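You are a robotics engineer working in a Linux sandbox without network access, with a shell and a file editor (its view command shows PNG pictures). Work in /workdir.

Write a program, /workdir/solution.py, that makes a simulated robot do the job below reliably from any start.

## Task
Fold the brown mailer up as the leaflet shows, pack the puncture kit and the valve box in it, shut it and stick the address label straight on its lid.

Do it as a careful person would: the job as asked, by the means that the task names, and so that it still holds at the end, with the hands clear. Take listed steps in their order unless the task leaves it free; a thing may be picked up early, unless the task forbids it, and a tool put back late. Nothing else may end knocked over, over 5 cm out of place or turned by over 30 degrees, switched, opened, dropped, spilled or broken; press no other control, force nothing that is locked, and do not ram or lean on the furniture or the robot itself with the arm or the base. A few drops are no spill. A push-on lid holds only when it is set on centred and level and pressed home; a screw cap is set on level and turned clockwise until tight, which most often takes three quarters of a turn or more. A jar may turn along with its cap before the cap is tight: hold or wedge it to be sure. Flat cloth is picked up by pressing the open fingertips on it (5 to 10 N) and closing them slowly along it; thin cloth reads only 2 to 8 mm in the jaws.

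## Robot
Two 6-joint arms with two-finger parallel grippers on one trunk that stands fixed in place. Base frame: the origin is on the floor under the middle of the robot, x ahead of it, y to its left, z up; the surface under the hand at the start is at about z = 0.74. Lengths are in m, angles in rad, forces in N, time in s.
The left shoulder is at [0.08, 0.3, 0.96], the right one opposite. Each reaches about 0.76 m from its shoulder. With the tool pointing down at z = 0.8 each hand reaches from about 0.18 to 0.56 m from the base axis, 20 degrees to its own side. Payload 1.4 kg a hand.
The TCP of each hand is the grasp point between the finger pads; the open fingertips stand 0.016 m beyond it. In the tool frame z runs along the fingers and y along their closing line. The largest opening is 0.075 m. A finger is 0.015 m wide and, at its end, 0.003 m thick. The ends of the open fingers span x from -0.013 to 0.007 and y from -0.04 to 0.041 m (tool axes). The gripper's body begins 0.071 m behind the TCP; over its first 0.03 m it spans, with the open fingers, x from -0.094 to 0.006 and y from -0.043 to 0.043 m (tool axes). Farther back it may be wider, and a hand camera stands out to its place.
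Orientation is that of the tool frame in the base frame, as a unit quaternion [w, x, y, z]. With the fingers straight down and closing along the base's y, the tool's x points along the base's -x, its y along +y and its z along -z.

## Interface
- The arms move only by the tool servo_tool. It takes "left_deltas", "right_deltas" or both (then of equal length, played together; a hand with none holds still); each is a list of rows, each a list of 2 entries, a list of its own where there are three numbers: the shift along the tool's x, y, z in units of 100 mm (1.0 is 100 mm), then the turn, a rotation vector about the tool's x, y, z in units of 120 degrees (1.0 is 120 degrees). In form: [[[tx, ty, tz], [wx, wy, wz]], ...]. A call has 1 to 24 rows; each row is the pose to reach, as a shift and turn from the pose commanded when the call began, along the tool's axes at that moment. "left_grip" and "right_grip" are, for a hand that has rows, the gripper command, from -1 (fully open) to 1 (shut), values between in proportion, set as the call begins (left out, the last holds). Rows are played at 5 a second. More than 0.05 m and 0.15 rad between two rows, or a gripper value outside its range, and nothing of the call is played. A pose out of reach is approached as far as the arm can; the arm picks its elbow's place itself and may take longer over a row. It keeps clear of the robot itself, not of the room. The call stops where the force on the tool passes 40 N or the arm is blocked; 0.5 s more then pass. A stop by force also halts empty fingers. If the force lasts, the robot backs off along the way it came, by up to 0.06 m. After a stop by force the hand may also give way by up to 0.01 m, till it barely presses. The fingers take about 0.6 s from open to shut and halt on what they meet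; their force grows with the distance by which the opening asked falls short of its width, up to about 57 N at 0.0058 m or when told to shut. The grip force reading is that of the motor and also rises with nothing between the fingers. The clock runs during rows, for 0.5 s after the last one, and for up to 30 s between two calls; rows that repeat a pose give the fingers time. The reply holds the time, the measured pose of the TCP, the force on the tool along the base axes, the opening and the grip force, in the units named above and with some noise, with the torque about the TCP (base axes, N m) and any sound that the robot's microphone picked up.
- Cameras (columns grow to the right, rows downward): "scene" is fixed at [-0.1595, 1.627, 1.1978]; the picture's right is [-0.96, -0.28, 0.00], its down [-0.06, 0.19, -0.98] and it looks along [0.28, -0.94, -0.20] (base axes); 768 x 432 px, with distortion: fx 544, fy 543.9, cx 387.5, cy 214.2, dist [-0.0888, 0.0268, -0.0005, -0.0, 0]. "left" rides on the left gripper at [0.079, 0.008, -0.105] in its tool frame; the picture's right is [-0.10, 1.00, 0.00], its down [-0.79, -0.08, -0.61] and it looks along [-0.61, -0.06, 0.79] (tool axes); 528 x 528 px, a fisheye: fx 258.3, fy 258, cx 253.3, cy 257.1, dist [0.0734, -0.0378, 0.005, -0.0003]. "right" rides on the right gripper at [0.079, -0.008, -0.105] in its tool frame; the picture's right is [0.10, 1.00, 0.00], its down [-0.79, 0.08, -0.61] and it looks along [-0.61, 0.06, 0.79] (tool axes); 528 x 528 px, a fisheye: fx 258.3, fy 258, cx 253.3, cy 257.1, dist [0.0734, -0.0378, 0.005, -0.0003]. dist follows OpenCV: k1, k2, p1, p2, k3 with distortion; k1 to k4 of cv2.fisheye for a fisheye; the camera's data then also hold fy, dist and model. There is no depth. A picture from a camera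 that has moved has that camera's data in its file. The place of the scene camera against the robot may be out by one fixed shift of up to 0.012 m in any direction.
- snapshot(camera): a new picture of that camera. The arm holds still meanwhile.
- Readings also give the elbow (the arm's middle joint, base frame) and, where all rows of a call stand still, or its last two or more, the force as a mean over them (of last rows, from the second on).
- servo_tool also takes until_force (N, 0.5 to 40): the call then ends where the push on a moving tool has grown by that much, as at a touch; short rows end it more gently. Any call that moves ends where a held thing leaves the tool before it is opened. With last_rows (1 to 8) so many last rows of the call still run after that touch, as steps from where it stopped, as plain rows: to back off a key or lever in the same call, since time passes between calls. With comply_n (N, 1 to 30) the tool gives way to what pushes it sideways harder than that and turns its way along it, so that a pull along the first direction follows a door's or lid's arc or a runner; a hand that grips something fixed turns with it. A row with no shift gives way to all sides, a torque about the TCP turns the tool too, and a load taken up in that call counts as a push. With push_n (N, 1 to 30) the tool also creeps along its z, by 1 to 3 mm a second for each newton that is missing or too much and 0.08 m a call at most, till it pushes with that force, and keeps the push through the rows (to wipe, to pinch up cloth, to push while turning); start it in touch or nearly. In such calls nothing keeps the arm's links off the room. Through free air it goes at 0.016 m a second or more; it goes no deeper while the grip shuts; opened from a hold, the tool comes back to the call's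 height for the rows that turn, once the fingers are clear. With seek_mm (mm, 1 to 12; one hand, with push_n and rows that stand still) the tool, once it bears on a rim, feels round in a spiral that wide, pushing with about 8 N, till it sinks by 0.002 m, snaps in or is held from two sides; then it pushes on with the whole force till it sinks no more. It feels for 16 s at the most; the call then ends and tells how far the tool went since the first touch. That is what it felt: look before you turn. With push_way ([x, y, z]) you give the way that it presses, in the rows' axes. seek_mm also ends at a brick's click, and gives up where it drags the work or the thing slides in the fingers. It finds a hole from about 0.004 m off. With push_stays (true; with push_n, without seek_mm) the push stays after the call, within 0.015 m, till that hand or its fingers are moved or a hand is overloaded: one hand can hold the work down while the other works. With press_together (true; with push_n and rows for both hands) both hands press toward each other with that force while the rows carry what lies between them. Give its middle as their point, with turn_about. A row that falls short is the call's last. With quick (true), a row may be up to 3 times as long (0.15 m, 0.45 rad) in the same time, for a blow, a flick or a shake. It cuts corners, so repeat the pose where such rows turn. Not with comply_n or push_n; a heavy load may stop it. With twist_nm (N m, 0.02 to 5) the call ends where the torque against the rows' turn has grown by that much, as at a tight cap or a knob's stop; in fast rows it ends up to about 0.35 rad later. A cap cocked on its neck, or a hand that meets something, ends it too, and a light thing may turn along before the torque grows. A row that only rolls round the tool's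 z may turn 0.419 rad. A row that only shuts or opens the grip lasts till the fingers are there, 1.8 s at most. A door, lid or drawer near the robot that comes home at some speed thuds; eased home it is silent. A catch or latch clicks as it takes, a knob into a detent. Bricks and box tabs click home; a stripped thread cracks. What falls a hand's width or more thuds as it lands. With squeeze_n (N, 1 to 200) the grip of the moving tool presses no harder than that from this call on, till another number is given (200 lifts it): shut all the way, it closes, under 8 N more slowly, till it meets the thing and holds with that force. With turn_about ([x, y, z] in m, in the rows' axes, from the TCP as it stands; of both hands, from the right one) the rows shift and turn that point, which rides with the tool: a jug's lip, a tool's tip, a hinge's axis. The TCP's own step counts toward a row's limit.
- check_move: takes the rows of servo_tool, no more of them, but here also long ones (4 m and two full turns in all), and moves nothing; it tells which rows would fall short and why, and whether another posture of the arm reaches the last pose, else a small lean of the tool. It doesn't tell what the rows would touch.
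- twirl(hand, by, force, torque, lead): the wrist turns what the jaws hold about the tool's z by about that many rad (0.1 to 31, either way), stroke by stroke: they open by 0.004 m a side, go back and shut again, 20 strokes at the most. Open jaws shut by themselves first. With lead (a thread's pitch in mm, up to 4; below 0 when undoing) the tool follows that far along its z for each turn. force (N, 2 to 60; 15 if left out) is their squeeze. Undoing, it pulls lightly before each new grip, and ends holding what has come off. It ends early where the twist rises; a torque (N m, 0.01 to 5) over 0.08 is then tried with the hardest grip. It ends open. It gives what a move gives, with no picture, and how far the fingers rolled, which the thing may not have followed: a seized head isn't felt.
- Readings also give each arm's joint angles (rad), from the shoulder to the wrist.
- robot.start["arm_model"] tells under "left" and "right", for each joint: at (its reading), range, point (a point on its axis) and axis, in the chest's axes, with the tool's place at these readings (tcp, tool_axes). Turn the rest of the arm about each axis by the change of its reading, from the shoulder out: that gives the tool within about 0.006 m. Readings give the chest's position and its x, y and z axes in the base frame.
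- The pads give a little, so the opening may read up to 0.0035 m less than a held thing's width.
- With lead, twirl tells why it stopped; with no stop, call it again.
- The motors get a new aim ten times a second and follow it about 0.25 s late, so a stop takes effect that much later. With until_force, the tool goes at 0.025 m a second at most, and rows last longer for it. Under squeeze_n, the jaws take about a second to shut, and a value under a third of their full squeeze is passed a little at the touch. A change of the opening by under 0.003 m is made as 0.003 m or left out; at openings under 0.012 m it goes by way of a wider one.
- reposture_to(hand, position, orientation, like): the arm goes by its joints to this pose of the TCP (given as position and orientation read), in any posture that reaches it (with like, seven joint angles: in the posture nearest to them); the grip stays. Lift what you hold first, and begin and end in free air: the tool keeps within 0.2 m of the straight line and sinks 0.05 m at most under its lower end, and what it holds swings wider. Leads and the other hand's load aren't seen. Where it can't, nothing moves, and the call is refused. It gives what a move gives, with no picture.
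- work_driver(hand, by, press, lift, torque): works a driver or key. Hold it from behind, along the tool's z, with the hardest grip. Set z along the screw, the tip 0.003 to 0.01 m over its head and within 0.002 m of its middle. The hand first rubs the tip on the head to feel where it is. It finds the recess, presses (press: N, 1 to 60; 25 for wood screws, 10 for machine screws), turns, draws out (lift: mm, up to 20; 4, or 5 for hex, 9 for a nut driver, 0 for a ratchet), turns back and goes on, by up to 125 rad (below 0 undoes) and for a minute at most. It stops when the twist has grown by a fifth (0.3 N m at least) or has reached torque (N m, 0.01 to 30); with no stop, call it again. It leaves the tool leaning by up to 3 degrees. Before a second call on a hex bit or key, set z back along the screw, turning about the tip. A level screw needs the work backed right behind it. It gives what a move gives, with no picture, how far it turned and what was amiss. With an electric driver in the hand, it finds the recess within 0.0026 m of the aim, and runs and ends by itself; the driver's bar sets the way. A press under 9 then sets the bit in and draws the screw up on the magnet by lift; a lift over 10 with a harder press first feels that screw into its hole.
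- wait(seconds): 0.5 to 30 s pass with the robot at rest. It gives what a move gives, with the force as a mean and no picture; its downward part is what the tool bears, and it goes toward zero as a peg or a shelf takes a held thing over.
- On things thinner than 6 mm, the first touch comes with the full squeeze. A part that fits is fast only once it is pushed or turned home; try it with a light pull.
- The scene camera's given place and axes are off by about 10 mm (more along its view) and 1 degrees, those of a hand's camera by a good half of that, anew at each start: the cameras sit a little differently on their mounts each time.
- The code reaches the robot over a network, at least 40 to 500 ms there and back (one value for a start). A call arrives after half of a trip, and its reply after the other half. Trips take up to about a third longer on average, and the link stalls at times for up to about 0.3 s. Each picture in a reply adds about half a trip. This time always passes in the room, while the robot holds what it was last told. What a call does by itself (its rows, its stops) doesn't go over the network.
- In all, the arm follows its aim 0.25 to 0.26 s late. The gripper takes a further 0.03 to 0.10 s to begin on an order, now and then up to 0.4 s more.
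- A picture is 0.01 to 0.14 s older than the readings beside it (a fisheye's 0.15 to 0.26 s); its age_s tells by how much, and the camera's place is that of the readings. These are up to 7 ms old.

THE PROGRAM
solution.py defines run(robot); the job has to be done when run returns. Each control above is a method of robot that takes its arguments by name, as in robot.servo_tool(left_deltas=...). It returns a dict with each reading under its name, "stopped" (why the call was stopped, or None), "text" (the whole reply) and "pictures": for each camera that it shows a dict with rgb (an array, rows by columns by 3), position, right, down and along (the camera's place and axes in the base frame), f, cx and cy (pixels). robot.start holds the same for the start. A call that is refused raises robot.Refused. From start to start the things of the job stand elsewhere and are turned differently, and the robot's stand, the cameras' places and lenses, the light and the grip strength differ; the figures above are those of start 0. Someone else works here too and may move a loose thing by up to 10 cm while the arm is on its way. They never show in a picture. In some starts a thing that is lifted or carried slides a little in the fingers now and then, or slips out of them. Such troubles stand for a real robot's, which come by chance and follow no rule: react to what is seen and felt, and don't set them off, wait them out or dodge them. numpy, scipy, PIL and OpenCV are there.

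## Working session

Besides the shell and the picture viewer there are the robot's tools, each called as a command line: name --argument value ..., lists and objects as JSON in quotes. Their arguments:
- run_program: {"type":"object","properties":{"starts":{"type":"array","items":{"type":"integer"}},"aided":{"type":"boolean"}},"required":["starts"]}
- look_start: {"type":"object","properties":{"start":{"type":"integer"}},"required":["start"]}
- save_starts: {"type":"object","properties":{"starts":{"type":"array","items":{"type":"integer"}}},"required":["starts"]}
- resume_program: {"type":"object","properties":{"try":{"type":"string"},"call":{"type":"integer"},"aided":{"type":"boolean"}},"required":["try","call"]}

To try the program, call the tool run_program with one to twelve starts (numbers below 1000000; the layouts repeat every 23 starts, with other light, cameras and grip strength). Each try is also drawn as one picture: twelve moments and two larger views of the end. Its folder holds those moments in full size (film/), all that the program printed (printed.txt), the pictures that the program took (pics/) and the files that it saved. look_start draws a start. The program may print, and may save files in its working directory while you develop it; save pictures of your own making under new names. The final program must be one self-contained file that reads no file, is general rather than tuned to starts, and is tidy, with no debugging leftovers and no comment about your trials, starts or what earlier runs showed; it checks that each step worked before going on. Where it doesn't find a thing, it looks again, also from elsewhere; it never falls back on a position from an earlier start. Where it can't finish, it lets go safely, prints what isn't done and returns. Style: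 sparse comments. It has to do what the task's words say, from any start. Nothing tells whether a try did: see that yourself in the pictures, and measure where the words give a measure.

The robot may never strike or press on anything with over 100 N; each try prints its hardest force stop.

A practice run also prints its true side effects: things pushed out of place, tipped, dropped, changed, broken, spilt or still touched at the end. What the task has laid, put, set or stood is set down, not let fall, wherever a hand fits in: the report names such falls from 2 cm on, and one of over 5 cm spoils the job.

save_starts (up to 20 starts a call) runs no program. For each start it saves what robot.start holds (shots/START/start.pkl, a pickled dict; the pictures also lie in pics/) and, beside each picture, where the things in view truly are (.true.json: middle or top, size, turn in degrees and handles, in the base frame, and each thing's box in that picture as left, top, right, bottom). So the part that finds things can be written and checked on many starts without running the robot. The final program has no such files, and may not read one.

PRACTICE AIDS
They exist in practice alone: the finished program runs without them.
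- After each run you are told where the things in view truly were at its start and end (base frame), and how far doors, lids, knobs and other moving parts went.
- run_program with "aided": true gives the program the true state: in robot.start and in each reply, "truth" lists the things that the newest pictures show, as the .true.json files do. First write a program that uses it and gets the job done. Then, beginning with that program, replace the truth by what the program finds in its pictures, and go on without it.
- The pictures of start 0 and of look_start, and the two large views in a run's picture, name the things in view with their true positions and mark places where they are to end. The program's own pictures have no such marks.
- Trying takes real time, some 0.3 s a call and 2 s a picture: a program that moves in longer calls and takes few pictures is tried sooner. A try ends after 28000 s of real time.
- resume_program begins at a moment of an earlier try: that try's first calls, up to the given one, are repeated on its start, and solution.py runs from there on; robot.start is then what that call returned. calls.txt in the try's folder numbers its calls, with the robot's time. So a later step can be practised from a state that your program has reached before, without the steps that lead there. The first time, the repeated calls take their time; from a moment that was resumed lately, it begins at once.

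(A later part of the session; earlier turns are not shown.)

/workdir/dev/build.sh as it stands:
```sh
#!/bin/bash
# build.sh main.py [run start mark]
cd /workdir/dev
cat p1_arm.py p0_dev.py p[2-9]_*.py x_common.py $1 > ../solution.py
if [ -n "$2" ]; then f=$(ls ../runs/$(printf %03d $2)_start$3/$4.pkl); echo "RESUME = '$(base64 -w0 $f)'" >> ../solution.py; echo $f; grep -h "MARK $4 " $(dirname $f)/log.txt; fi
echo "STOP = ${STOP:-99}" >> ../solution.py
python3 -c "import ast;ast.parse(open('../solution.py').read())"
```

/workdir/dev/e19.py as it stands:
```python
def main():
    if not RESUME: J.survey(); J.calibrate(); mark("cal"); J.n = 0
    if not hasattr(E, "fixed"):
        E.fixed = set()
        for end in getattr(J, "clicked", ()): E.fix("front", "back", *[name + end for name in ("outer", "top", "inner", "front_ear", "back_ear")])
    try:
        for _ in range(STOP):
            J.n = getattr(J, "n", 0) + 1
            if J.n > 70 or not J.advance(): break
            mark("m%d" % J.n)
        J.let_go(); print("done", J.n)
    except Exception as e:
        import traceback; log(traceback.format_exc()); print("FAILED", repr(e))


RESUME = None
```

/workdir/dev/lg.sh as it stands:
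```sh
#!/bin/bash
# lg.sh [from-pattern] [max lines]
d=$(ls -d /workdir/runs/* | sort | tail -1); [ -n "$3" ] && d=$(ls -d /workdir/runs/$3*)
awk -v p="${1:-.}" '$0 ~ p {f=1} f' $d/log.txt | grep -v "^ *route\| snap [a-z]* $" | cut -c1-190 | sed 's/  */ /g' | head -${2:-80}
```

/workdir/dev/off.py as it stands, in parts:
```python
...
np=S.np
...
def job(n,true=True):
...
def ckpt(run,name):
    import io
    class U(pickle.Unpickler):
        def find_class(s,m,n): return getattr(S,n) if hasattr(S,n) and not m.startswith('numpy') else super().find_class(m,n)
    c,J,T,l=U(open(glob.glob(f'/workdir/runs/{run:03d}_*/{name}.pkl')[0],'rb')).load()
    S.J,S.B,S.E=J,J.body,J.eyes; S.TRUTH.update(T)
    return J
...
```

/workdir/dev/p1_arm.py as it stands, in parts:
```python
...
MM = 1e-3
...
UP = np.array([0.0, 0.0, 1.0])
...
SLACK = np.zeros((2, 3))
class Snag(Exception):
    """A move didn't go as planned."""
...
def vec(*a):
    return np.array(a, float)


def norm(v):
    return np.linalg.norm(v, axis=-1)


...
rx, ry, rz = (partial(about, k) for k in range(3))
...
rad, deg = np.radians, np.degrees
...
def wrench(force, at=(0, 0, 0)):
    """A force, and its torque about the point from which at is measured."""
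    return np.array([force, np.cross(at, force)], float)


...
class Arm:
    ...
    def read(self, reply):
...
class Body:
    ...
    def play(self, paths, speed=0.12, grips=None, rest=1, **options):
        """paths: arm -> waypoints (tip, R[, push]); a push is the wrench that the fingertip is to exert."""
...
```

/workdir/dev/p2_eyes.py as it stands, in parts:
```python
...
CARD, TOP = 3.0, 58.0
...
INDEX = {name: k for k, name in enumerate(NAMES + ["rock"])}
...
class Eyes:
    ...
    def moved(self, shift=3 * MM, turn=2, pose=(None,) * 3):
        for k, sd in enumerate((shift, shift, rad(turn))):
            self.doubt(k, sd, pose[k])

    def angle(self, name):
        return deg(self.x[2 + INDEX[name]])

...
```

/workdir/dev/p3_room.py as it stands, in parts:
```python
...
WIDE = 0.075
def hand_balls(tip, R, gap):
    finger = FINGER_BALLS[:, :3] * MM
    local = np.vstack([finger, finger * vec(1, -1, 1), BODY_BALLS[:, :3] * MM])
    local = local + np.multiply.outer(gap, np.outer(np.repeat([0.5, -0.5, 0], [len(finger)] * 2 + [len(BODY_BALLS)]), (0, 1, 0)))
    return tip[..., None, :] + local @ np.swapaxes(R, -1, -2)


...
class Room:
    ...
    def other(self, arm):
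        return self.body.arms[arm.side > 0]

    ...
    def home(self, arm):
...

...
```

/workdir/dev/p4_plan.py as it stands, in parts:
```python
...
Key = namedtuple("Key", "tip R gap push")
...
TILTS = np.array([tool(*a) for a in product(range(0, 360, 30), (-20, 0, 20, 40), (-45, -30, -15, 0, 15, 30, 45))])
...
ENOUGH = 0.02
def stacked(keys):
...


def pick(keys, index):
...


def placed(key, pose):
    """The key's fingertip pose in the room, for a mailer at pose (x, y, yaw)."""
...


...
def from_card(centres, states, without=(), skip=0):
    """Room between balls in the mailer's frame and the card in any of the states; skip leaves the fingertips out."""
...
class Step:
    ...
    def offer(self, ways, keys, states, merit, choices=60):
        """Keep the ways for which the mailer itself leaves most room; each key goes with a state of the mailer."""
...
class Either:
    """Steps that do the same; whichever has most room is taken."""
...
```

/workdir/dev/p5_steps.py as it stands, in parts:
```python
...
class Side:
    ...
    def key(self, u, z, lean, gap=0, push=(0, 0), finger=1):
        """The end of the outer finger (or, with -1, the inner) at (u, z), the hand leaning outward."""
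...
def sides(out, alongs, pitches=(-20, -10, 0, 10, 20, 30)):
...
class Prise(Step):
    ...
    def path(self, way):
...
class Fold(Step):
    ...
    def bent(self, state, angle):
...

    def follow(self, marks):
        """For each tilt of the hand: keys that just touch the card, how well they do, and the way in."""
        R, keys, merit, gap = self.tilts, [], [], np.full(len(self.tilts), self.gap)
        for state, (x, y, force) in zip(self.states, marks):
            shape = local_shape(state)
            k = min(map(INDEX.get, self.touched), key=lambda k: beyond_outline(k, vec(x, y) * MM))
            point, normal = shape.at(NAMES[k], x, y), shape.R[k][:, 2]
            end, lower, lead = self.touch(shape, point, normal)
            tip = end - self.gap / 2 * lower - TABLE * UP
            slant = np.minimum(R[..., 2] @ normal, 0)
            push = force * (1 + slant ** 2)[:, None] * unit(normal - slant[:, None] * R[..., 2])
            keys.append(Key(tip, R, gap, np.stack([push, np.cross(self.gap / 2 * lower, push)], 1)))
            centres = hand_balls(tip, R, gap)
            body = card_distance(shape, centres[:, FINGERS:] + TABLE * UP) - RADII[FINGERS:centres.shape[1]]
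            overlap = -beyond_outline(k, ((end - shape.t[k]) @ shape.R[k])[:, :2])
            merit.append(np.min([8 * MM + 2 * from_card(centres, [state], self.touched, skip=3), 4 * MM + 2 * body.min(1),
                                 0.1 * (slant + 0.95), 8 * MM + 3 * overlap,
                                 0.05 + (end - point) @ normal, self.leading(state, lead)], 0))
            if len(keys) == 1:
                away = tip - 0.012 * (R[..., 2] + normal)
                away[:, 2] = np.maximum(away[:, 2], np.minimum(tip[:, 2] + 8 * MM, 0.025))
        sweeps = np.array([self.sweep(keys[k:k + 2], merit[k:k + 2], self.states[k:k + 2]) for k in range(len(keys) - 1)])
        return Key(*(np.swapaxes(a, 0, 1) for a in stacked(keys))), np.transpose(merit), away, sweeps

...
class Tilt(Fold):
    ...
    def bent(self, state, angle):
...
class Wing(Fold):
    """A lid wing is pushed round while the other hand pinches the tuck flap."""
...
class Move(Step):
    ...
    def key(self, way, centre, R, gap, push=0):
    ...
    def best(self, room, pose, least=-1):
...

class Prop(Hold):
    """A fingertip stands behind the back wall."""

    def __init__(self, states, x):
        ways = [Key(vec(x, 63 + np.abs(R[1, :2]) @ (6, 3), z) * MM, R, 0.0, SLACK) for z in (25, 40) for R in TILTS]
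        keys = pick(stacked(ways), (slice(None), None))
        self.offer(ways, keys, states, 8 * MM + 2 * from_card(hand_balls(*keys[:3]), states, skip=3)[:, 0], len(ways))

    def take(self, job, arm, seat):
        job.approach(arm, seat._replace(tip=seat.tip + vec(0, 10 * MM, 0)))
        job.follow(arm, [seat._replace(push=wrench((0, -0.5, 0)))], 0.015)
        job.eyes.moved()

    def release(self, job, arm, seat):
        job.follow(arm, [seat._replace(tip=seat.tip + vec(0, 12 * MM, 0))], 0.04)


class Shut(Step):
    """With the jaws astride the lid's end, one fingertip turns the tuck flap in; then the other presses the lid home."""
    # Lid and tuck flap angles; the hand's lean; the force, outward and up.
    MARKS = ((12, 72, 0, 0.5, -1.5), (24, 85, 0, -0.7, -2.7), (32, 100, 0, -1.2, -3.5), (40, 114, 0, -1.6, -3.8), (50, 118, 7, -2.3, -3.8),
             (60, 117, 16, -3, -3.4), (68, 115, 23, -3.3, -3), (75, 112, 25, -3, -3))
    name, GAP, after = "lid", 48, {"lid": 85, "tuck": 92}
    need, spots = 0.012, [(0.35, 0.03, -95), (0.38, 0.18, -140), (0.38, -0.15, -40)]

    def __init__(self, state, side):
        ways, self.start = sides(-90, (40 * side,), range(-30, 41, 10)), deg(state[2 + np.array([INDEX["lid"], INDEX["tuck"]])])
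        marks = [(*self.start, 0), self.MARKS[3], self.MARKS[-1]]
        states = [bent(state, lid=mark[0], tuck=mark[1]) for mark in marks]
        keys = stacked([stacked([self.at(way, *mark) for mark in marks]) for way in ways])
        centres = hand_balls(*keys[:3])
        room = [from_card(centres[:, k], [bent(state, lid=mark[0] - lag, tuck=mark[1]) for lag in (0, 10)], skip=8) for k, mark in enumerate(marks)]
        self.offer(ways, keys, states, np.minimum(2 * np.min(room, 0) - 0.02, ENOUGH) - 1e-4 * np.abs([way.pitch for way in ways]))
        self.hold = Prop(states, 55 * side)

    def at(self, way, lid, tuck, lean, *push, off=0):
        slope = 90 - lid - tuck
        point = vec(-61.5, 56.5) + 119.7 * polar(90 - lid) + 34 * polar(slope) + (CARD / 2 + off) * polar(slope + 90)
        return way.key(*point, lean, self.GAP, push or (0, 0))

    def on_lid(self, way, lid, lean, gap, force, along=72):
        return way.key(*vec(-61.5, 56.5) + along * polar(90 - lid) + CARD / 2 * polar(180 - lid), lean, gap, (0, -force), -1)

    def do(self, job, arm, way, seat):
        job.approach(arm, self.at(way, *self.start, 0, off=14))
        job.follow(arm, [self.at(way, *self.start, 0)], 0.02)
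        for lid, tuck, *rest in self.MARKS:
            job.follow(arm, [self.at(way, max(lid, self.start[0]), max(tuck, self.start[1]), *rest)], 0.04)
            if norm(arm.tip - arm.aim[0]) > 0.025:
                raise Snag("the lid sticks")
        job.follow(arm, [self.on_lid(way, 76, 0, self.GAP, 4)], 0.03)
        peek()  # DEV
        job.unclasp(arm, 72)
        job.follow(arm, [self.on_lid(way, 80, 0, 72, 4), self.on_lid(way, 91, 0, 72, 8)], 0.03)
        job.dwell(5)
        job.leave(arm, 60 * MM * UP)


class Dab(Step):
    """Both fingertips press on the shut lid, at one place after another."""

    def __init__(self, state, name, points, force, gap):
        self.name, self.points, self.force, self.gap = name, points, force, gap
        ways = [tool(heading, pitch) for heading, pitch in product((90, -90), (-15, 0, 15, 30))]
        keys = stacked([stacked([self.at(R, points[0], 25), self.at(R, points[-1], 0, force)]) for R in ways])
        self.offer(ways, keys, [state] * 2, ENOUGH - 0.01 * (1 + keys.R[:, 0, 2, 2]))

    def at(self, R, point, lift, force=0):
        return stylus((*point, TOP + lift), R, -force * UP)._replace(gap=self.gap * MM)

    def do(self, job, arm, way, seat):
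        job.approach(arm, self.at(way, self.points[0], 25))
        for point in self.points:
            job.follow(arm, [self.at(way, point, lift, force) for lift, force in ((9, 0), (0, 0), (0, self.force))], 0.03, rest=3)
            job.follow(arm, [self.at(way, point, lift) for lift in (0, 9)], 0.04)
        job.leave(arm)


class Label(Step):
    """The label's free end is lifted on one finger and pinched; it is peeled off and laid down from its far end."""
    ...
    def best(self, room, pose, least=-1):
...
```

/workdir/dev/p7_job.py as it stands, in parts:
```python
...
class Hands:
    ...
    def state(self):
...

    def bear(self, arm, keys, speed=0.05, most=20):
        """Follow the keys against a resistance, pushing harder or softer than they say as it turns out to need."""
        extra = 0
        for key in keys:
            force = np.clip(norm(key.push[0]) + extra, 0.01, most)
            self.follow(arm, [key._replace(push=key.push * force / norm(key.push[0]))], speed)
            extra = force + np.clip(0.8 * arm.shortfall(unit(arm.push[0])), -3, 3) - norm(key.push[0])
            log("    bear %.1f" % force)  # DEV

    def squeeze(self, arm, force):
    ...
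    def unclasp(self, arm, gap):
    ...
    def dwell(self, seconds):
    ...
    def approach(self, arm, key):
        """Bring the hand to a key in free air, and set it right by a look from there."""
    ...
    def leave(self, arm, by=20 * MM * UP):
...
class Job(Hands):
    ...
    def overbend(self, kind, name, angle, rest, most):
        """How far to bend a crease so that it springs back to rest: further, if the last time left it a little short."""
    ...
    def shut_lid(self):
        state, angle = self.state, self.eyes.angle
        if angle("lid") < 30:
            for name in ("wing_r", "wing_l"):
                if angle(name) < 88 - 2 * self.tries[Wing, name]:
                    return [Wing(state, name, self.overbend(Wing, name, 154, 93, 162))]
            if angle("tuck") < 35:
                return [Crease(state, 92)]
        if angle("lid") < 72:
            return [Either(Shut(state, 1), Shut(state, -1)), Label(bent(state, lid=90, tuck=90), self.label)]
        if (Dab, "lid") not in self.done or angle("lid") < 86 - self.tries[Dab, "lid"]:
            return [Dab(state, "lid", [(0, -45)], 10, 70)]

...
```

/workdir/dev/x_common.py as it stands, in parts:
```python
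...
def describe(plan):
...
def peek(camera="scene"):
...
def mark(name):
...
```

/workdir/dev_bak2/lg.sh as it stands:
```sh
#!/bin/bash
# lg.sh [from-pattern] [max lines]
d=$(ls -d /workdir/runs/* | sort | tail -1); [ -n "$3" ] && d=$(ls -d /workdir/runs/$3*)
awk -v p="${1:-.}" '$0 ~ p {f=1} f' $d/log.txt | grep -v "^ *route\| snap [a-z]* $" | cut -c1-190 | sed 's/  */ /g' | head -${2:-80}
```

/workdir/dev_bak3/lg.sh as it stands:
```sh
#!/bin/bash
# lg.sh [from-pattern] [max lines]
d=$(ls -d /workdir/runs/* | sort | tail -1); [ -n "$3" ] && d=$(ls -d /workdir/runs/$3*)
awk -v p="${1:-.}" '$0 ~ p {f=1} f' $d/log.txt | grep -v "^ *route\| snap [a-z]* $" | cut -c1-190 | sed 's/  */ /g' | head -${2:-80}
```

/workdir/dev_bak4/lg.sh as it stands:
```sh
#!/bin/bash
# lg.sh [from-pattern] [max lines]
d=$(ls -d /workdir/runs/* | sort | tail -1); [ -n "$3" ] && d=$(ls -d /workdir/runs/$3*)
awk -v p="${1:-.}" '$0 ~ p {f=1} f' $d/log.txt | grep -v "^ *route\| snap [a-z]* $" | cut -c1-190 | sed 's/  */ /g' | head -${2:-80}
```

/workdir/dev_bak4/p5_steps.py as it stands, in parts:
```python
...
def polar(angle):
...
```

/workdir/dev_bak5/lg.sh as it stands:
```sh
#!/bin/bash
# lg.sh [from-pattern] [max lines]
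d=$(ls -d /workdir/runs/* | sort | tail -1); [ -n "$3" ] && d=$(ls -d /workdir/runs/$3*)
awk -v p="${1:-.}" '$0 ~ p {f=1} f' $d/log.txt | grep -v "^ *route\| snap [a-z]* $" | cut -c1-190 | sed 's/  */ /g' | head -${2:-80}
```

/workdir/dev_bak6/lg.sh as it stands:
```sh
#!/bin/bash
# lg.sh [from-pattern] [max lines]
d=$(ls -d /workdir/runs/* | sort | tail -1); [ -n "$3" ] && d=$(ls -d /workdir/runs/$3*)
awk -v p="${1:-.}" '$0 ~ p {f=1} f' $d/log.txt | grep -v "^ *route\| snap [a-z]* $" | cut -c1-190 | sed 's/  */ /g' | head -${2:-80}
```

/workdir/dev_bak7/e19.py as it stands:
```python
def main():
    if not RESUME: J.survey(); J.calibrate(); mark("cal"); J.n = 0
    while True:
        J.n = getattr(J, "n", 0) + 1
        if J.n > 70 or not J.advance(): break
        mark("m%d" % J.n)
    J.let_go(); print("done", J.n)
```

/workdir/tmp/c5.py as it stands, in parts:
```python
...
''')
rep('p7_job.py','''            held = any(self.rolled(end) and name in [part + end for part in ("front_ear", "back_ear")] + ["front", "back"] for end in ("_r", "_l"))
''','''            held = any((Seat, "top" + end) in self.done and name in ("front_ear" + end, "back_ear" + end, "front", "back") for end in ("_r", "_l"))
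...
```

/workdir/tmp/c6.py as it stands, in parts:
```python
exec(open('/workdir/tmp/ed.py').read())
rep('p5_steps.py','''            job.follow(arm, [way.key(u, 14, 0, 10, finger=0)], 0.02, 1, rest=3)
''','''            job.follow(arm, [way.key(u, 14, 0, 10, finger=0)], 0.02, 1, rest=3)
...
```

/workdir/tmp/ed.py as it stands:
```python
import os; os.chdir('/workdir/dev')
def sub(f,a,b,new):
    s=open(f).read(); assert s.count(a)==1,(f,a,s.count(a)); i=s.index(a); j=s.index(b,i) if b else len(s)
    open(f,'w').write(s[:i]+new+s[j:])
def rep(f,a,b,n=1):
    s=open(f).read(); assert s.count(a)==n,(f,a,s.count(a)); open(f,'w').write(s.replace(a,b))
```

```bash
cd /workdir/runs/070_start5; grep "PLAN\|SEEN\|SNAG\|!!\|MARK" log.txt | cut -c1-200 | sed 's/  */ /g'; cd /workdir/dev; ./lg.sh "PLAN Shut" 34 070 | sed 's/kit=([^)]*)//; s/box=([^)]*)//'
```

```text
PLAN Wing wing_r 20.6 right 180/40/-30 180/40/-30 180/40/-30 180/40/-30 seat [(45, 250), -1, 45]
 SEEN 0.98 [414.8 157.9 -92.8] {'wing_r': 92} off [-1.2 3.9] 0.2 {'top_r': (90, 93), 'inner_r': (90, 87), 'top_l': (90, 82), 'inner_l': (90, 98)} clicks 4
MARK m25 663
PLAN Carry 30.0 [414.8 157.9 -92.8] [360. 25. -90.] 20 20
 SEEN 0.97 [357. 26.9 -90. ] {} off [-2. 2.9] -0.0 {'top_r': (90, 93), 'inner_r': (90, 87), 'top_l': (90, 82)} clicks 4
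MARK m26 680
PLAN Wing wing_l 24.5 left 0/40/30 0/40/30 0/40/30 0/40/30 seat [(-25, 250), 1, -45]
 SEEN 0.96 [358.9 29. -89.7] {'wing_l': 92} off [-2.1 4. ] 0.3 {'top_r': (90, 93), 'inner_r': (90, 87), 'top_l': (90, 82)} clicks 4
MARK m27 713
PLAN Carry 30.0 [358.9 29. -89.7] [360. -5. -97.5] 8 8
 SEEN 0.97 [358. -2.8 -98.1] {'wing_r': 90, 'wing_l': 90} off [-1. 3.2] -0.1 {'top_r': (90, 93), 'top_l': (90, 82), 'inner_l': (90, 98)} clicks 4
MARK m28 731
PLAN Crease tuck 15.5 left [(20, 256), -1, 40] seat 
 SEEN 0.95 [358.1 -1.7 -98.5] {'lid': 1, 'tuck': 49, 'wing_l': 93} off [-0.9 4.3] 0.5 {'top_r': (90, 93), 'inner_r': (90, 87), 'top_l': (90, 82)} clicks 4
MARK m29 754
PLAN Carry 23.5 [358.1 -1.7 -98.5] [345. 10. -75.] 11 11
 SEEN 0.98 [342.8 7.2 -75.5] {} off [-2.2 2.2] 0.5 {'top_r': (90, 93), 'top_l': (90, 82), 'inner_l': (90, 98)} clicks 4
MARK m30 770
PLAN Shut lid 18.5 right [-1, 40, 40] seat [55. 68. 25.] (150, -20, 15)
 SEEN 0.95 [342.1 5.8 -77. ] {'lid': 56, 'tuck': 43} off [-2.9 2.8] 1.0 {'top_r': (90, 93), 'inner_r': (90, 87), 'top_l': (90, 82), 'inner_l': (90, 98)} clicks 4
MARK m31 806
PLAN Shut lid 24.1 right [-1, 40, 10] seat [55. 69. 40.] (90, -20, -45)
 SEEN 0.93 [339.2 4.1 -79.2] {} off [-2.8 3.1] 0.8 {'top_r': (90, 93), 'inner_r': (90, 87), 'top_l': (90, 82), 'inner_l': (90, 98)} clicks 4
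MARK m32 837
PLAN Shut lid 24.1 right [-1, 40, 10] seat [55. 69. 40.] (90, -20, -45)
 SEEN 0.96 [335.9 1.6 -81.4] {} off [-2.1 3.6] 0.6 {'top_r': (90, 92), 'inner_r': (90, 87), 'top_l': (90, 82), 'inner_l': (90, 98)} clicks 4
MARK m33 867
PLAN Carry -39.4 [335.9 1.6 -81.4] [375. 25. -82.5] 8 8
PLAN Shut lid 24.1 right [-1, 40, 10] seat [55. 69. 40.] (90, -20, -45)
 SEEN 0.93 [332.2 0. -83.8] {} off [-2.8 3. ] 0.2 {'top_r': (90, 92), 'inner_r': (90, 87), 'top_l': (90, 82), 'inner_l': (90, 98)} clicks 4
MARK m34 899
PLAN Shut lid 23.5 right [-1, 40, 20] seat [55. 69. 40.] (90, -20, -45)
 SEEN 0.96 [324. -2.3 -87.3] {} off [-4. 2.7] 0.7 {'top_r': (90, 92), 'inner_r': (90, 87), 'top_l': (90, 82), 'inner_l': (90, 98)} clicks 4
MARK m35 930
PLAN Carry -24.4 [324. -2.3 -87.3] [330. 55. -82.5] 10 10
PLAN Shut lid 22.7 right [-1, 40, 20] seat [55. 69. 40.] (90, -20, -45)
PLAN Shut lid 18.5 right [-1, 40, 40] seat [55. 68. 25.] (150, -20, 15)
771 r [ 319.5 -155.4 229.4] e [ 1.7 2.2 -0.6] F [-0. 2. 2.] g 40.3/0 
772 l [-138.8 -29.2 213.4] e [-193.8 -107. 188.4] F [-2. -1. -2.] g 0.0/39 w[ 12.3 -24. -161.9] 
773 l [-125.5 58.4 145.1] e [-180.5 -19.4 120.1] F [-1. -0. 1.] g 0.0/40 w[ 10. -8.1 -44.9] 
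774 l [55.7 79.2 26.5] e [0.7 1.4 1.5] F [-3. -3. 0.] g 0.0/40 
 fit 0.97 [196] off [-2. 2.2] 0.5 {'top_r': (90, 93), 'inner_r': (90, 87), 'inner_l': (90, 98)}
776 l [55.7 78.1 26.5] e [0.7 0.3 1.5] F [-2. -2. -1.] g 0.0/39 
777 l [54. 66.2 21.8] e [-1. -1.6 -3.2] F [ 2. 2. -2.] g 0.0/39 mailer=(344, 4, 741, -76, 0)  
778 r [220.4 -15.2 234.9] e [185. -84.6 20.9] F [-0. -3. -1.] g 48.2/0 w[-17.6 -14.1 -38.1] mailer=(344, 4, 741, -77, 0)
779 r [ 37.7 71.7 214.5] e [2.2 2.4 0.6] F [ 2. -4. -1.] g 48.2/0 mailer=(343, 4, 741, -77, 0) 
780 r [ 35. 70.3 210.3] e [-0.4 1. -3.6] F [-1. 3. 2.] g 48.2/0 
781 r [ 35.2 69.5 213.2] e [-0.2 0.1 -0.8] F [ 0. 0. -1.] g 48.2/0 
 fit 0.99 [114] off [-0.8 2.5] 0.9 {'top_r': (90, 93), 'inner_r': (90, 87), 'top_l': (90, 82), 'inner_l': (90, 98)}
783 r [ 35.3 71.1 213.3] e [-0.1 1.7 -0.7] F [-2. 3. 1.] g 48.2/0 
784 r [ 34.3 61.2 203.3] e [-1.1 1. -0. ] F [-0. 4. 1.] g 48.2/0 
785 r [ 33.3 28.9 183.2] e [-2.1 2. 0.7] F [0. 4. 2.] g 48.2/0 mailer=(343, 4, 742, -77, 0)  back=91 tuck=62 lid=14
786 r [ 33.3 6.5 164. ] e [-2.1 2.4 4. ] F [0. 2. 4.] g 48.4/0 mailer=(343, 4, 741, -77, 0) tuck=76 lid=24
787 r [ 33.5 -10.7 140.9] e [-1.9 -6.5 0.7] F [-0. 0. 4.] g 48.4/1 w[-1.5 0.5 0.2] tuck=85 lid=36
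788 r [ 34.2 -21.1 119.6] e [ -1.2 -13.4 -2.5] F [ 1. -2. 4.] g 48.6/1 w[-3. 0.4 0.2] mailer=(344, 4, 741, -76, 0) tuck=91 lid=46
789 r [ 34.5 -25.6 103.5] e [ -0.9 -10.2 -3.8] F [-1. -2. 2.] g 47.9/1 w[-2.5 0.5 0.2] mailer=(347, 6, 741, -76, 0)  tuck=94 lid=56
790 r [ 35.1 -32.2 89.5] e [-0.3 -8.7 -3.3] F [ 0. -1. 2.] g 47.9/2 w[-1.9 0.6 0.6] mailer=(347, 5, 741, -76, 0)  tuck=93 lid=65
791 r [ 35.1 -36. 76.6] e [-0.3 -7.3 -3.6] F [-1. -1. 1.] g 47.9/1 w[-1.7 0.4 0.5] mailer=(349, 6, 741, -76, 0)  tuck=90 lid=72
792 r [ 33.3 -37.4 66. ] e [-2.1 -6. -1.2] F [ 1. -3. 4.] g 48.2/3 w[-1.3 0.7 0.7] mailer=(351, 7, 741, -77, 0)  tuck=84 front=91 lid=79
793 r [ 35.5 -36.6 74.5] e [ 0.1 -4.6 -4.8] F [-0. -2. 1.] g 47.7/0 mailer=(349, 6, 741, -77, 0)  tuck=53 lid=81
795 r [ 36.4 -41.4 73.5] e [ 1. -9.4 -5.7] F [ 0. -2. 1.] g 71.6/0 w[-1.9 -0.2 0.4] lid=82
796 r [ 36.1 -47.7 65.6] e [ 0.7 -1.2 5. ] F [ 3. -2. 13.] g 71.5/0 mailer=(345, 2, 741, -78, 0)  tuck=39 lid=87
798 r [ 35.1 -47.5 121. ] e [-0.3 -1. 0.4] F [ 1. 0. -2.] g 71.6/0 mailer=(345, 3, 741, -78, 0)  tuck=46 lid=54
799 r [ 318.9 -150.7 229.8] e [-0.2 2.5 -0.2] F [-1. 1. -1.] g 71.6/0 
800 l [54.7 80.4 26.5] e [-0.3 0.6 1.5] F [-3. -5. -0.] g 0.0/39 
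801 l [-110. 51. 200.3] e [-60.5 89.4 -31.5] F [2. 2. 0.] g 0.0/39 w[-48.3 12.6 64.3] 
802 l [-50.2 -40.4 229.2] e [-0.7 -2. -2.6] F [-0. 1. 0.] g 0.0/40 
803 snap left 
804 r [168.4 27.2 227.9] e [-0.1 0.8 0.1] F [-1. -4. -1.] g 71.6/0 
 amiss set() 0.9511111111111111
```

```bash
cd /workdir/dev; cp -r /workdir/dev /workdir/dev_bak8; cat > /tmp/e.py <<'EOF'
exec(open('/workdir/tmp/ed.py').read())
f='p5_steps.py'
sub(f,'class Prop(Hold):','class Dab(Step):','''class Shut(Step):
    """A fingertip draws the lid forward by its tuck flap; the jaws then squeeze the two into a wedge and carry that down."""
    # Lid and tuck flap angles; the force, outward and up.
    DRAW = ((12, 70, 0.5, -1.5), (24, 86, -0.7, -2.7), (33, 106, -1.5, -3.8))
    name, GAP, HALF_WEDGE, after = "lid", 50, 31, {"lid": 85, "tuck": 92}
    need, spots = 0.012, [(0.38, 0.03, -95), (0.4, 0.18, -140), (0.4, -0.15, -40)]

    def __init__(self, state):
        ways, self.start = sides(-90, (-25, 0, 25), range(-30, 41, 10)), deg(state[2 + np.array([INDEX["lid"], INDEX["tuck"]])])
        marks = [self.start, (33, 106), (55, 118), (75, 118), (90, 92)]
        keys = stacked([stacked([self.at(way, *self.start, off=14), self.at(way, 33, 106), self.wedge(way, 55, 32), self.wedge(way, 75, 32),
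                                 self.on_lid(way, 90, 0, 60, 8)]) for way in ways])
        centres = hand_balls(*keys[:3])
        room = [from_card(centres[:, k], [bent(state, lid=lid - lag, tuck=tuck) for lag in (0, 6)], skip=8) for k, (lid, tuck) in enumerate(marks)]
        self.offer(ways, keys, [bent(state, lid=lid, tuck=tuck) for lid, tuck in marks],
                   np.minimum(2 * np.min(room, 0) - 0.012, ENOUGH) - 1e-4 * np.abs([way.pitch for way in ways]))

    @staticmethod
    def along_lid(lid, length=119.7):
        return vec(-61.5, 56.5) + length * polar(90 - lid)

    def at(self, way, lid, tuck, *push, off=0):
        slope = 90 - lid - tuck
        return way.key(*self.along_lid(lid) + 34 * polar(slope) + (CARD / 2 + off) * polar(slope + 90), 0, self.GAP, push or (0, 0))

    def wedge(self, way, lid, gap):
        lean, depth = lid - self.HALF_WEDGE, (gap - CARD) / 2 / np.tan(rad(self.HALF_WEDGE))
        return way.key(*self.along_lid(lid) - depth * polar(90 - lean), lean, gap, (0, -3), 0)

    def on_lid(self, way, lid, lean, gap, force):
        return way.key(*self.along_lid(lid, 88) + CARD / 2 * polar(180 - lid), lean, gap, (0, -force), -1)

    def do(self, job, arm, way, seat):
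        job.approach(arm, self.at(way, *self.start, off=14))
        job.follow(arm, [self.at(way, *self.start)], 0.02)
        for lid, tuck, *push in self.DRAW:
            job.follow(arm, [self.at(way, max(lid, self.start[0]), max(tuck, self.start[1]), *push)], 0.04)
        job.squeeze(arm, 12)
        job.eyes.moved(5 * MM, 3)
        for lid in range(43, 76, 8):
            if not 16 * MM < arm.gap < 47 * MM or norm(arm.tip - arm.aim[0]) > 0.025:
                raise Snag("the lid won't go down")
            job.follow(arm, [self.wedge(way, lid, arm.gap / MM)], 0.04, 1)
        peek()  # DEV
        job.unclasp(arm, 46)
        job.follow(arm, [self.on_lid(way, 77, 25, 46, 4), self.on_lid(way, 80, 0, 46, 4)], 0.03)
        job.unclasp(arm, 60)
        job.follow(arm, [self.on_lid(way, 91, 0, 60, 8)], 0.03)
        job.dwell(5)
        job.leave(arm, 60 * MM * UP)


''')
f='p7_job.py'
rep(f,"[Either(Shut(state, 1), Shut(state, -1)), Label(","[Shut(state), Label(")
rep(f,'''angle(name) < 88 - 2 * self.tries[Wing, name]''','''angle(name) < 91 - 2 * self.tries[Wing, name]''')
rep(f,'''self.overbend(Wing, name, 154, 93, 162)''','''self.overbend(Wing, name, 158, 95, 164)''')
EOF
python3 /tmp/e.py; ./build.sh e19.py 70 5 m30;  cat > /tmp/t.py <<'EOF'
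import sys; sys.path.insert(0,'/workdir/dev')
from off import *
from S import *
J=ckpt(70,'m30')
sh=Shut(J.state); print(np.round(sh.merit*1e3)); p=sh.best(J.room,J.state); print(p.score,p.arm.name,describe(p))
for yaw in (-130,-110,-90,-70,-50):
  print(yaw,[[int(sh.best(J.room,vec(x,y,rad(yaw))).score*1e3) for y in (-.1,0,.1,.2)] for x in (.33,.38,.43,.48)])
J=ckpt(69,'m24')
for a in (150,154,158,162): 
    print(a,round(Wing(J.state,'wing_r',a).best(J.room,J.state).score*1e3,1),round(Wing(J.state,'wing_l',a).best(J.room,vec(.357,.027,rad(-90))).score*1e3,1))
EOF
python3 /tmp/t.py
```

```text
../runs/070_start5/m30.pkl
MARK m30 770
[20. 20. 20. 20. 20. 20. 19. 19. 19. 19. 19. 19. 19. 19. 18. 18. 18. 18. 18. 18. 17. 17. 17. 17. 17. 17. 16. 16. 16. 16. 16. 16. 15. 15. 14. 14. 12. 12.  8.  8.  3.  3.  0.  0. -9.]
0.011983235316262436 right [-1, 25, 40] seat 
-130 [[-6, -8, 4, 2], [22, 21, 20, 21], [22, 21, 20, 20], [19, 19, 19, 15]]
-110 [[6, 4, 6, 7], [22, 21, 19, 15], [21, 20, 19, 1], [0, 5, 0, 0]]
-90 [[-7, -10, -7, -6], [21, 20, 21, 19], [16, 14, 19, 19], [0, 0, 1, 0]]
-70 [[4, 4, 6, 0], [19, 21, 22, 23], [19, 20, 21, 21], [0, 18, 19, 19]]
-50 [[4, -8, -6, 1], [20, 21, 22, 23], [20, 21, 22, 22], [19, 20, 20, 21]]
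150 21.5 24.4
154 21.5 24.4
158 21.5 24.4
162 21.5 24.4
```

resume_program --try "070_start5" --call 770 --aided true

```text
start 5: the program ran to its end; ended at 2090 s after 90 calls; force stops 0; side effects: none; picture: runs/071_start5/film.png
truly, at the start (base frame, m): brown mailer middle [0.301, 0.09, 0.741], turned -167.0 degrees; puncture kit middle [0.268, 0.28, 0.748], turned 99.0 degrees; brown mailer inside top [0.302, 0.086, 0.743], turned -167.0 degrees; valve box middle [0.468, 0.365, 0.748], turned 43.0 degrees; address label middle [0.409, -0.286, 0.815], turned -63.0 degrees; brown mailer right back ear middle [0.217, -0.02, 0.741], turned to 0.0 degrees (shut 90.0, open 0.0); brown mailer front wall middle [0.281, 0.177, 0.741], turned to 0.0 degrees (shut 90.0, open 0.0); brown mailer back wall middle [0.321, 0.003, 0.741], turned to -0.0 degrees (shut 90.0, open 0.0); brown mailer left front ear middle [0.386, 0.2, 0.741], turned to -0.0 degrees (shut 90.0, open 0.0); brown mailer right lid wing middle [0.252, -0.104, 0.741], turned to 0.0 degrees (shut 90.0, open 0.0); brown mailer lid middle [0.341, -0.082, 0.741], turned to -0.0 degrees (shut 90.0, open 0.0); brown mailer right outer wall middle [0.193, 0.065, 0.741], turned to 0.0 degrees (shut 90.0, open 0.0); brown mailer left outer wall middle [0.409, 0.116, 0.741], turned to 0.0 degrees (shut 90.0, open 0.0); brown mailer right wall top middle [0.163, 0.058, 0.741], turned to -0.0 degrees (shut 90.0, open 0.0); brown mailer left wall top middle [0.439, 0.123, 0.741], turned to 0.0 degrees (shut 90.0, open 0.0); brown mailer right inner wall middle [0.133, 0.051, 0.741], turned to -0.0 degrees (shut 90.0, open 0.0)
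truly, at the end (base frame, m): brown mailer middle [0.513, 0.035, 0.741], turned -88.0 degrees; puncture kit middle [0.507, 0.003, 0.751], turned -179.0 degrees; brown mailer inside top [0.517, 0.035, 0.743], turned -88.0 degrees; valve box middle [0.509, 0.068, 0.751], turned -1.0 degrees; address label middle [0.409, -0.286, 0.815], turned -63.0 degrees; brown mailer left lid wing middle [0.52, 0.107, 0.836], turned to 90.8 degrees (shut 90.0, open 0.0); brown mailer left wall top middle [0.511, 0.115, 0.797], turned to 81.6 degrees (shut 90.0, open 0.0); brown mailer tuck flap middle [0.483, 0.034, 0.898], turned to 49.2 degrees (shut 90.0, open 0.0); brown mailer left outer wall middle [0.51, 0.118, 0.769], turned to 89.6 degrees (shut 90.0, open 0.0); brown mailer left inner wall middle [0.511, 0.111, 0.77], turned to 97.6 degrees (shut 90.0, open 0.0); brown mailer lid middle [0.54, 0.036, 0.846], turned to 33.0 degrees (shut 90.0, open 0.0); brown mailer front wall middle [0.452, 0.033, 0.769], turned to 89.9 degrees (shut 90.0, open 0.0); brown mailer back wall middle [0.574, 0.037, 0.769], turned to 91.1 degrees (shut 90.0, open 0.0); brown mailer right lid wing middle [0.525, -0.037, 0.836], turned to 90.5 degrees (shut 90.0, open 0.0); brown mailer right wall top middle [0.516, -0.045, 0.796], turned to 92.6 degrees (shut 90.0, open 0.0); brown mailer right inner wall middle [0.516, -0.042, 0.769], turned to 86.7 degrees (shut 90.0, open 0.0)
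truly, parts that move: brown mailer right back ear turns from 90 (shut) to 0 (open) degrees: 0 at the start, 0 to 89.6 on the way, 89.6 at the end; brown mailer front wall turns from 90 (shut) to 0 (open) degrees: 0 at the start, 0 to 90.5 on the way, 89.9 at the end; brown mailer back wall turns from 90 (shut) to 0 (open) degrees: -0 at the start, -0 to 91.4 on the way, 91.1 at the end; brown mailer left front ear turns from 90 (shut) to 0 (open) degrees: -0 at the start, -0 to -0 on the way, -0 at the end; brown mailer right lid wing turns from 90 (shut) to 0 (open) degrees: 0 at the start, 0 to 152.3 on the way, 90.5 at the end; brown mailer lid turns from 90 (shut) to 0 (open) degrees: -0 at the start, -2.1 to 56.4 on the way, 33 at the end; brown mailer right outer wall turns from 90 (shut) to 0 (open) degrees: 0 at the start, 0 to 89.5 on the way, 89.5 at the end; brown mailer left outer wall turns from 90 (shut) to 0 (open) degrees: 0 at the start, 0 to 89.6 on the way, 89.6 at the end
trying again: snag the lid won't go down
trying again: snag the lid won't go down
trying again: snag the lid won't go down
trying again: snag the lid won't go down
trying again: snag the lid won't go down
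FAILED GiveUp("the step 'shut lid' doesn't come off")
```

```bash
cd /workdir/dev; ./lg.sh "PLAN Shut" 200 071 | sed 's/kit=([^)]*)//; s/box=([^)]*)//' | grep "PLAN\|lid=\|SNAG\|mailer=" | head -70
```

```text
PLAN Shut lid 12.0 right [-1, 25, 40] seat 
777 r [ 20.6 63.1 202. ] e [ 0.2 1.8 -1.3] F [-1. 4. 1.] g 50.2/0 lid=2
778 r [ 19.8 31.4 183.6] e [-0.6 3.2 -0.1] F [-1. 4. 2.] g 50.2/0 tuck=61 lid=14 back=91
779 r [ 19.5 7.2 161. ] e [-0.9 1.9 1.5] F [-0. 1. 4.] g 50.4/0 tuck=78 lid=25
780 r [ 19.8 -4.4 133.5] e [-0.6 -2.3 -2.5] F [ 0. -1. 3.] g 50.6/1 mailer=(357, 8, 741, -74, 0)   tuck=82 lid=41
781 r [ 21.6 -2.7 129.3] e [ 1.2 -0.6 -6.7] F [ 0. -2. 2.] g 0.0/5 mailer=(375, 14, 741, -71, 0)   tuck=49 lid=54
SNAG Snag the lid won't go down
783 r [ 43. -1. 161.8] e [ 0.1 1.1 -1.1] F [ 0. -0. -1.] g 0.0/5 mailer=(375, 13, 741, -71, 0)   lid=34
784 r [ 317.1 -157.7 228.9] e [-0.4 0.7 -1.1] F [0. 3. 2.] g 0.0/5  lid=30
PLAN Shut lid 21.7 left [1, -25, 10] seat 
796 l [-20.1 -10.1 166.2] e [-1. -0.1 0.2] F [1. 1. 1.] g 50.6/0 tuck=50 lid=31
797 l [-20.7 -15.6 151.9] e [-1.6 -5.4 -1.8] F [ 1. -1. 2.] g 50.6/0 tuck=57 lid=37
798 l [-21.1 -10.5 140.1] e [-2. -3.1 -4.7] F [-0. -0. 2.] g 50.6/0 mailer=(387, 16, 741, -73, 0)   tuck=60 lid=42
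799 l [-21.8 -4. 127.8] e [-2.7 -1.9 -5.4] F [ 0. -1. 2.] g 50.6/0 mailer=(400, 19, 741, -75, 0)   tuck=62 lid=48
800 l [-21.9 -2. 125.5] e [-2.8 0.1 -7.8] F [ 0. -1. 2.] g 0.0/3 mailer=(407, 21, 741, -76, 0)   tuck=49 lid=56
SNAG Snag the lid won't go down
802 l [-25.7 -2.3 166. ] e [-0.5 -0.2 -1.7] F [-0. 0. -1.] g 0.0/3 lid=32
PLAN Shut lid 22.8 left [1, -25, 10] seat 
813 l [-19. -15.1 163.7] e [ 0.1 -0.7 0.4] F [ 2. 1. -0.] g 50.0/0 tuck=50 lid=33
814 l [-22.2 -19.8 147.8] e [-3.1 -5.4 -1.5] F [1. 0. 3.] g 50.0/0 mailer=(407, 22, 741, -76, 0)  tuck=55 lid=39
815 l [-23.2 -15. 136.2] e [-4.1 -3.8 -4.2] F [ 0. -1. 2.] g 50.0/0 mailer=(418, 24, 741, -78, 0)   tuck=58 lid=44
816 l [-22.6 -5.4 124.9] e [-3.5 -1.5 -6.1] F [-2. -3. 2.] g 50.0/0 mailer=(433, 25, 741, -81, 0)   tuck=60 lid=50
817 l [-19.9 -1.3 124.2] e [-0.8 2.6 -6.9] F [-0. -2. 2.] g 0.0/15 mailer=(441, 25, 741, -82, 0)   tuck=49 lid=56
SNAG Snag the lid won't go down
819 l [-24.6 -3.3 163.9] e [ 0.5 0.6 -1.6] F [ 1. -1. -1.] g 0.0/16 mailer=(441, 25, 741, -81, 0)  lid=33
PLAN Shut lid 19.5 right [-1, 0, 30] seat 
830 r [ -4.7 -15.8 161.3] e [ 0.5 -0.4 -3.2] F [-1. 4. 1.] g 50.2/0 lid=34
831 r [ -3.3 -22.1 146. ] e [ 1.9 -6.8 -4.3] F [0. 1. 1.] g 50.2/0 w[-1.7 -0.2 0. ] tuck=55 lid=39
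832 r [ -3.3 -18.2 132.9] e [ 1.9 -6.2 -8.5] F [-0. -1. 2.] g 50.2/0 w[-1.9 -0.4 0.2] mailer=(453, 27, 741, -81, 0)   tuck=59 lid=45
833 r [ -4.1 -6. 122.9] e [ 1.1 -1.3 -9.3] F [ 3. -5. 1.] g 50.2/0 mailer=(472, 30, 741, -81, 0)   tuck=60 lid=50
834 r [ -5.2 0.3 125.3] e [ 0. 4.9 -6.9] F [-0. 0. 3.] g 0.0/17 mailer=(480, 32, 741, -81, 0)   tuck=49 lid=56
SNAG Snag the lid won't go down
836 r [ 12.5 -2.3 159. ] e [ 0.2 2.4 -3.5] F [-0. -2. -2.] g 0.0/16 lid=35
837 r [ 340. -222.8 229.7] e [ 1.7 1.9 -0.3] F [1. 2. 1.] g 0.0/16  lid=33
PLAN Shut lid 18.5 left [1, -25, 40] seat 
848 l [-21.4 -22.3 148.9] e [-1. -7.6 -2.9] F [1. 1. 2.] g 50.6/0 w[-1.6 -0.1 -0.1]  tuck=54 lid=40
849 l [-22.3 -18.4 138. ] e [-1.9 -6.9 -4.9] F [-0. -1. 1.] g 50.6/1 w[-1.7 0.1 -0.1] mailer=(489, 33, 741, -83, 0)   tuck=57 lid=45
850 l [-24.1 -8.9 126.5] e [-3.7 -4.7 -7.1] F [-1. -4. 1.] g 50.6/1 w[-1.6 0.4 -0.2] mailer=(504, 34, 741, -86, 0)   tuck=58 lid=50
851 l [-22.9 -3.3 127.3] e [-2.5 0.9 -6.3] F [-1. -2. 1.] g 0.0/19 mailer=(514, 34, 741, -88, 0)   tuck=49 lid=56
SNAG Snag the lid won't go down
853 l [-41.7 -4.5 159.3] e [ 1.2 -0.4 -1.1] F [ 1. 0. -2.] g 0.0/19 lid=36
854 l [-329.8 -159.6 230.1] e [ 1.8 -0.9 0.1] F [0. 1. 1.] g 0.0/20 mailer=(513, 35, 741, -88, 0)  lid=33
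PLAN Carry -20.1 [510. 38.5 -87.6] [405. 40. -75.] 19 19
PLAN Shut lid 9.9 left [1, -25, 20] seat 
```

```bash
cd /workdir/dev; cat > /tmp/e.py <<'EOF'
exec(open('/workdir/tmp/ed.py').read())
f='p5_steps.py'
sub(f,'class Shut(Step):','class Dab(Step):','''class Prop(Hold):
    """A fingertip stands behind the back wall."""

    def __init__(self, states, x):
        ways = [Key(vec(x, 63 + np.abs(R[1, :2]) @ (6, 3), z) * MM, R, 0.0, SLACK) for z in (34, 43) for R in TILTS]
        keys = pick(stacked(ways), (slice(None), None))._replace(push=np.tile(wrench((0, -5, 0)), (len(ways), 1, 1, 1)))
        self.offer(ways, keys, states, 8 * MM + 2 * from_card(hand_balls(*keys[:3]), states, skip=3)[:, 0], len(ways))

    @staticmethod
    def against(seat, force):
        return seat._replace(push=wrench((0, -max(force, 0.5), 0)))

    def take(self, job, arm, seat):
        job.approach(arm, seat._replace(tip=seat.tip + vec(0, 10 * MM, 0)))
        job.follow(arm, [self.against(seat, 0)], 0.015)
        job.eyes.moved()

    def release(self, job, arm, seat):
        job.follow(arm, [seat._replace(tip=seat.tip + vec(0, 12 * MM, 0))], 0.04)


class Shut(Step):
    """With the jaws astride the lid's end, one fingertip turns the tuck flap in; then the other presses the lid home."""
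    # Lid and tuck flap angles; the hand's lean; the force toward the lid's crease.
    MARKS = ((12, 72, 0, 1.5), (24, 88, 0, 3.2), (33, 106, 0, 5.5), (41, 117, 0, 7.5), (50, 117, 7, 7.5),
             (60, 117, 16, 7.5), (68, 117, 23, 7.5), (75, 114, 25, 5))
    name, GAP, after = "lid", 48, {"lid": 85, "tuck": 92}
    need, spots = 0.012, [(0.36, 0.03, -80), (0.38, 0.18, -140), (0.38, -0.15, -40)]

    def __init__(self, state, side):
        ways, self.start = sides(-90, (44 * side,), range(-30, 41, 10)), deg(state[2 + np.array([INDEX["lid"], INDEX["tuck"]])])
        marks = [(*self.start, 0), self.MARKS[3], self.MARKS[-2]]
        states = [bent(state, lid=mark[0], tuck=mark[1]) for mark in marks]
        keys = stacked([stacked([self.at(way, *mark) for mark in marks]) for way in ways])
        centres = hand_balls(*keys[:3])
        room = [from_card(centres[:, k], [bent(state, lid=mark[0] - lag, tuck=mark[1]) for lag in (0, 10)], skip=8) for k, mark in enumerate(marks)]
        self.offer(ways, keys, states, np.minimum(2 * np.min(room, 0) - 0.02, ENOUGH) - 1e-4 * np.abs([way.pitch for way in ways]))
        self.hold = Prop(states, 48 * side)

    @staticmethod
    def along_lid(lid, length):
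        return vec(-61.5, 56.5) + length * polar(90 - lid)

    def at(self, way, lid, tuck, lean, force=0, off=0):
        slope = 90 - lid - tuck
        point = self.along_lid(lid, 119.7) + 34 * polar(slope) + (CARD / 2 + off) * polar(slope + 90)
        return way.key(*point, lean, self.GAP, -force * polar(97 - lid))

    def on_lid(self, way, lid, gap, force):
        return way.key(*self.along_lid(lid, 72) + CARD / 2 * polar(180 - lid), 0, gap, (0, -force), -1)

    def do(self, job, arm, way, seat):
        job.approach(arm, self.at(way, *self.start, 0, off=14))
        job.follow(arm, [self.at(way, *self.start, 0)], 0.02)
        for lid, tuck, *rest in self.MARKS:
            key = self.at(way, max(lid, self.start[0]), max(tuck, self.start[1]), *rest)
            job.follow(arm, [key], 0.04, other=Prop.against(seat, key.push[0] @ (0, 1, 0.3)))
            if norm(arm.tip - arm.aim[0]) > 0.028:
                raise Snag("the lid sticks")
        job.follow(arm, [self.on_lid(way, 76, self.GAP, 4)], 0.03, other=Prop.against(seat, 0))
        peek()  # DEV
        job.unclasp(arm, 72)
        job.follow(arm, [self.on_lid(way, 80, 72, 4), self.on_lid(way, 91, 72, 8)], 0.03)
        job.dwell(5)
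        job.leave(arm, 60 * MM * UP)


''')
f='p7_job.py'
rep(f,"[Shut(state), Label(","[Either(Shut(state, 1), Shut(state, -1)), Label(")
sub(f,"    def follow(self","    def bear(",'''    def follow(self, arm, keys, speed, grip=None, other=None, **options):
        """Take a hand through the keys; the other hand may be given one for meanwhile."""
        turn, tracks = rz(self.state[2]), {arm: keys, self.room.other(arm): [other] * len(keys)} if other else {arm: keys}
        paths = {hand: [(*placed(key, self.state), key.push @ turn.T) for key in track] for hand, track in tracks.items()}
        self.body.play(paths, speed, {arm: 1 - 2 * keys[0].gap / WIDE if grip is None else grip}, **options)

''')
EOF
python3 /tmp/e.py; STOP=3 ./build.sh e19.py 70 5 m30
```

```text
../runs/070_start5/m30.pkl
MARK m30 770
```

resume_program --try "070_start5" --call 770 --aided true

```text
start 5: the program ran to its end; ended at 2067 s after 75 calls; force stops 0; side effects: none; picture: runs/072_start5/film.png
truly, at the start (base frame, m): brown mailer middle [0.301, 0.09, 0.741], turned -167.0 degrees; puncture kit middle [0.268, 0.28, 0.748], turned 99.0 degrees; brown mailer inside top [0.302, 0.086, 0.743], turned -167.0 degrees; valve box middle [0.468, 0.365, 0.748], turned 43.0 degrees; address label middle [0.409, -0.286, 0.815], turned -63.0 degrees; brown mailer right back ear middle [0.217, -0.02, 0.741], turned to 0.0 degrees (shut 90.0, open 0.0); brown mailer front wall middle [0.281, 0.177, 0.741], turned to 0.0 degrees (shut 90.0, open 0.0); brown mailer back wall middle [0.321, 0.003, 0.741], turned to -0.0 degrees (shut 90.0, open 0.0); brown mailer left front ear middle [0.386, 0.2, 0.741], turned to -0.0 degrees (shut 90.0, open 0.0); brown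 mailer right lid wing middle [0.252, -0.104, 0.741], turned to 0.0 degrees (shut 90.0, open 0.0); brown mailer lid middle [0.341, -0.082, 0.741], turned to -0.0 degrees (shut 90.0, open 0.0); brown mailer right outer wall middle [0.193, 0.065, 0.741], turned to 0.0 degrees (shut 90.0, open 0.0); brown mailer left outer wall middle [0.409, 0.116, 0.741], turned to 0.0 degrees (shut 90.0, open 0.0); brown mailer right wall top middle [0.163, 0.058, 0.741], turned to -0.0 degrees (shut 90.0, open 0.0); brown mailer left wall top middle [0.439, 0.123, 0.741], turned to 0.0 degrees (shut 90.0, open 0.0); brown mailer right inner wall middle [0.133, 0.051, 0.741], turned to -0.0 degrees (shut 90.0, open 0.0)
truly, at the end (base frame, m): brown mailer middle [0.36, 0.024, 0.741], turned -128.0 degrees; puncture kit middle [0.342, 0.003, 0.751], turned 140.0 degrees; brown mailer inside top [0.363, 0.022, 0.743], turned -128.0 degrees; valve box middle [0.381, 0.048, 0.751], turned -41.0 degrees; address label middle [0.409, -0.286, 0.815], turned -63.0 degrees; label feeder middle [0.432, -0.274, 0.777], turned -63.0 degrees; brown mailer right lid wing middle [0.334, -0.052, 0.852], turned to 78.6 degrees (shut 90.0, open 0.0); brown mailer tuck flap middle [0.366, 0.019, 0.917], turned to 66.5 degrees (shut 90.0, open 0.0); brown mailer left lid wing middle [0.425, 0.064, 0.852], turned to 90.8 degrees (shut 90.0, open 0.0); brown mailer left wall top middle [0.41, 0.087, 0.797], turned to 81.6 degrees (shut 90.0, open 0.0); brown mailer front wall middle [0.312, 0.063, 0.769], turned to 89.8 degrees (shut 90.0, open 0.0); brown mailer left outer wall middle [0.412, 0.09, 0.769], turned to 89.6 degrees (shut 90.0, open 0.0); brown mailer left inner wall middle [0.407, 0.084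, 0.77], turned to 97.6 degrees (shut 90.0, open 0.0); brown mailer right wall top middle [0.31, -0.039, 0.796], turned to 92.6 degrees (shut 90.0, open 0.0); brown mailer right outer wall middle [0.308, -0.041, 0.769], turned to 89.5 degrees (shut 90.0, open 0.0); brown mailer right inner wall middle [0.312, -0.036, 0.769], turned to 86.7 degrees (shut 90.0, open 0.0)
truly, parts that move: brown mailer right back ear turns from 90 (shut) to 0 (open) degrees: 0 at the start, 0 to 0 on the way, 0 at the end; brown mailer front wall turns from 90 (shut) to 0 (open) degrees: 0 at the start, 0 to 89.9 on the way, 89.8 at the end; brown mailer back wall turns from 90 (shut) to 0 (open) degrees: -0 at the start, -0 to 91.4 on the way, 90.7 at the end; brown mailer left front ear turns from 90 (shut) to 0 (open) degrees: -0 at the start, -0 to 89.5 on the way, 89.5 at the end; brown mailer right lid wing turns from 90 (shut) to 0 (open) degrees: 0 at the start, 0 to 90.5 on the way, 78.6 at the end; brown mailer lid turns from 90 (shut) to 0 (open) degrees: -0 at the start, -0 to 31.4 on the way, 13.1 at the end; brown mailer right outer wall turns from 90 (shut) to 0 (open) degrees: 0 at the start, 0 to 89.5 on the way, 89.5 at the end; brown mailer left outer wall turns from 90 (shut) to 0 (open) degrees: 0 at the start, 0 to 89.6 on the way, 89.6 at the end
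trying again: snag the lid sticks
done 33
```

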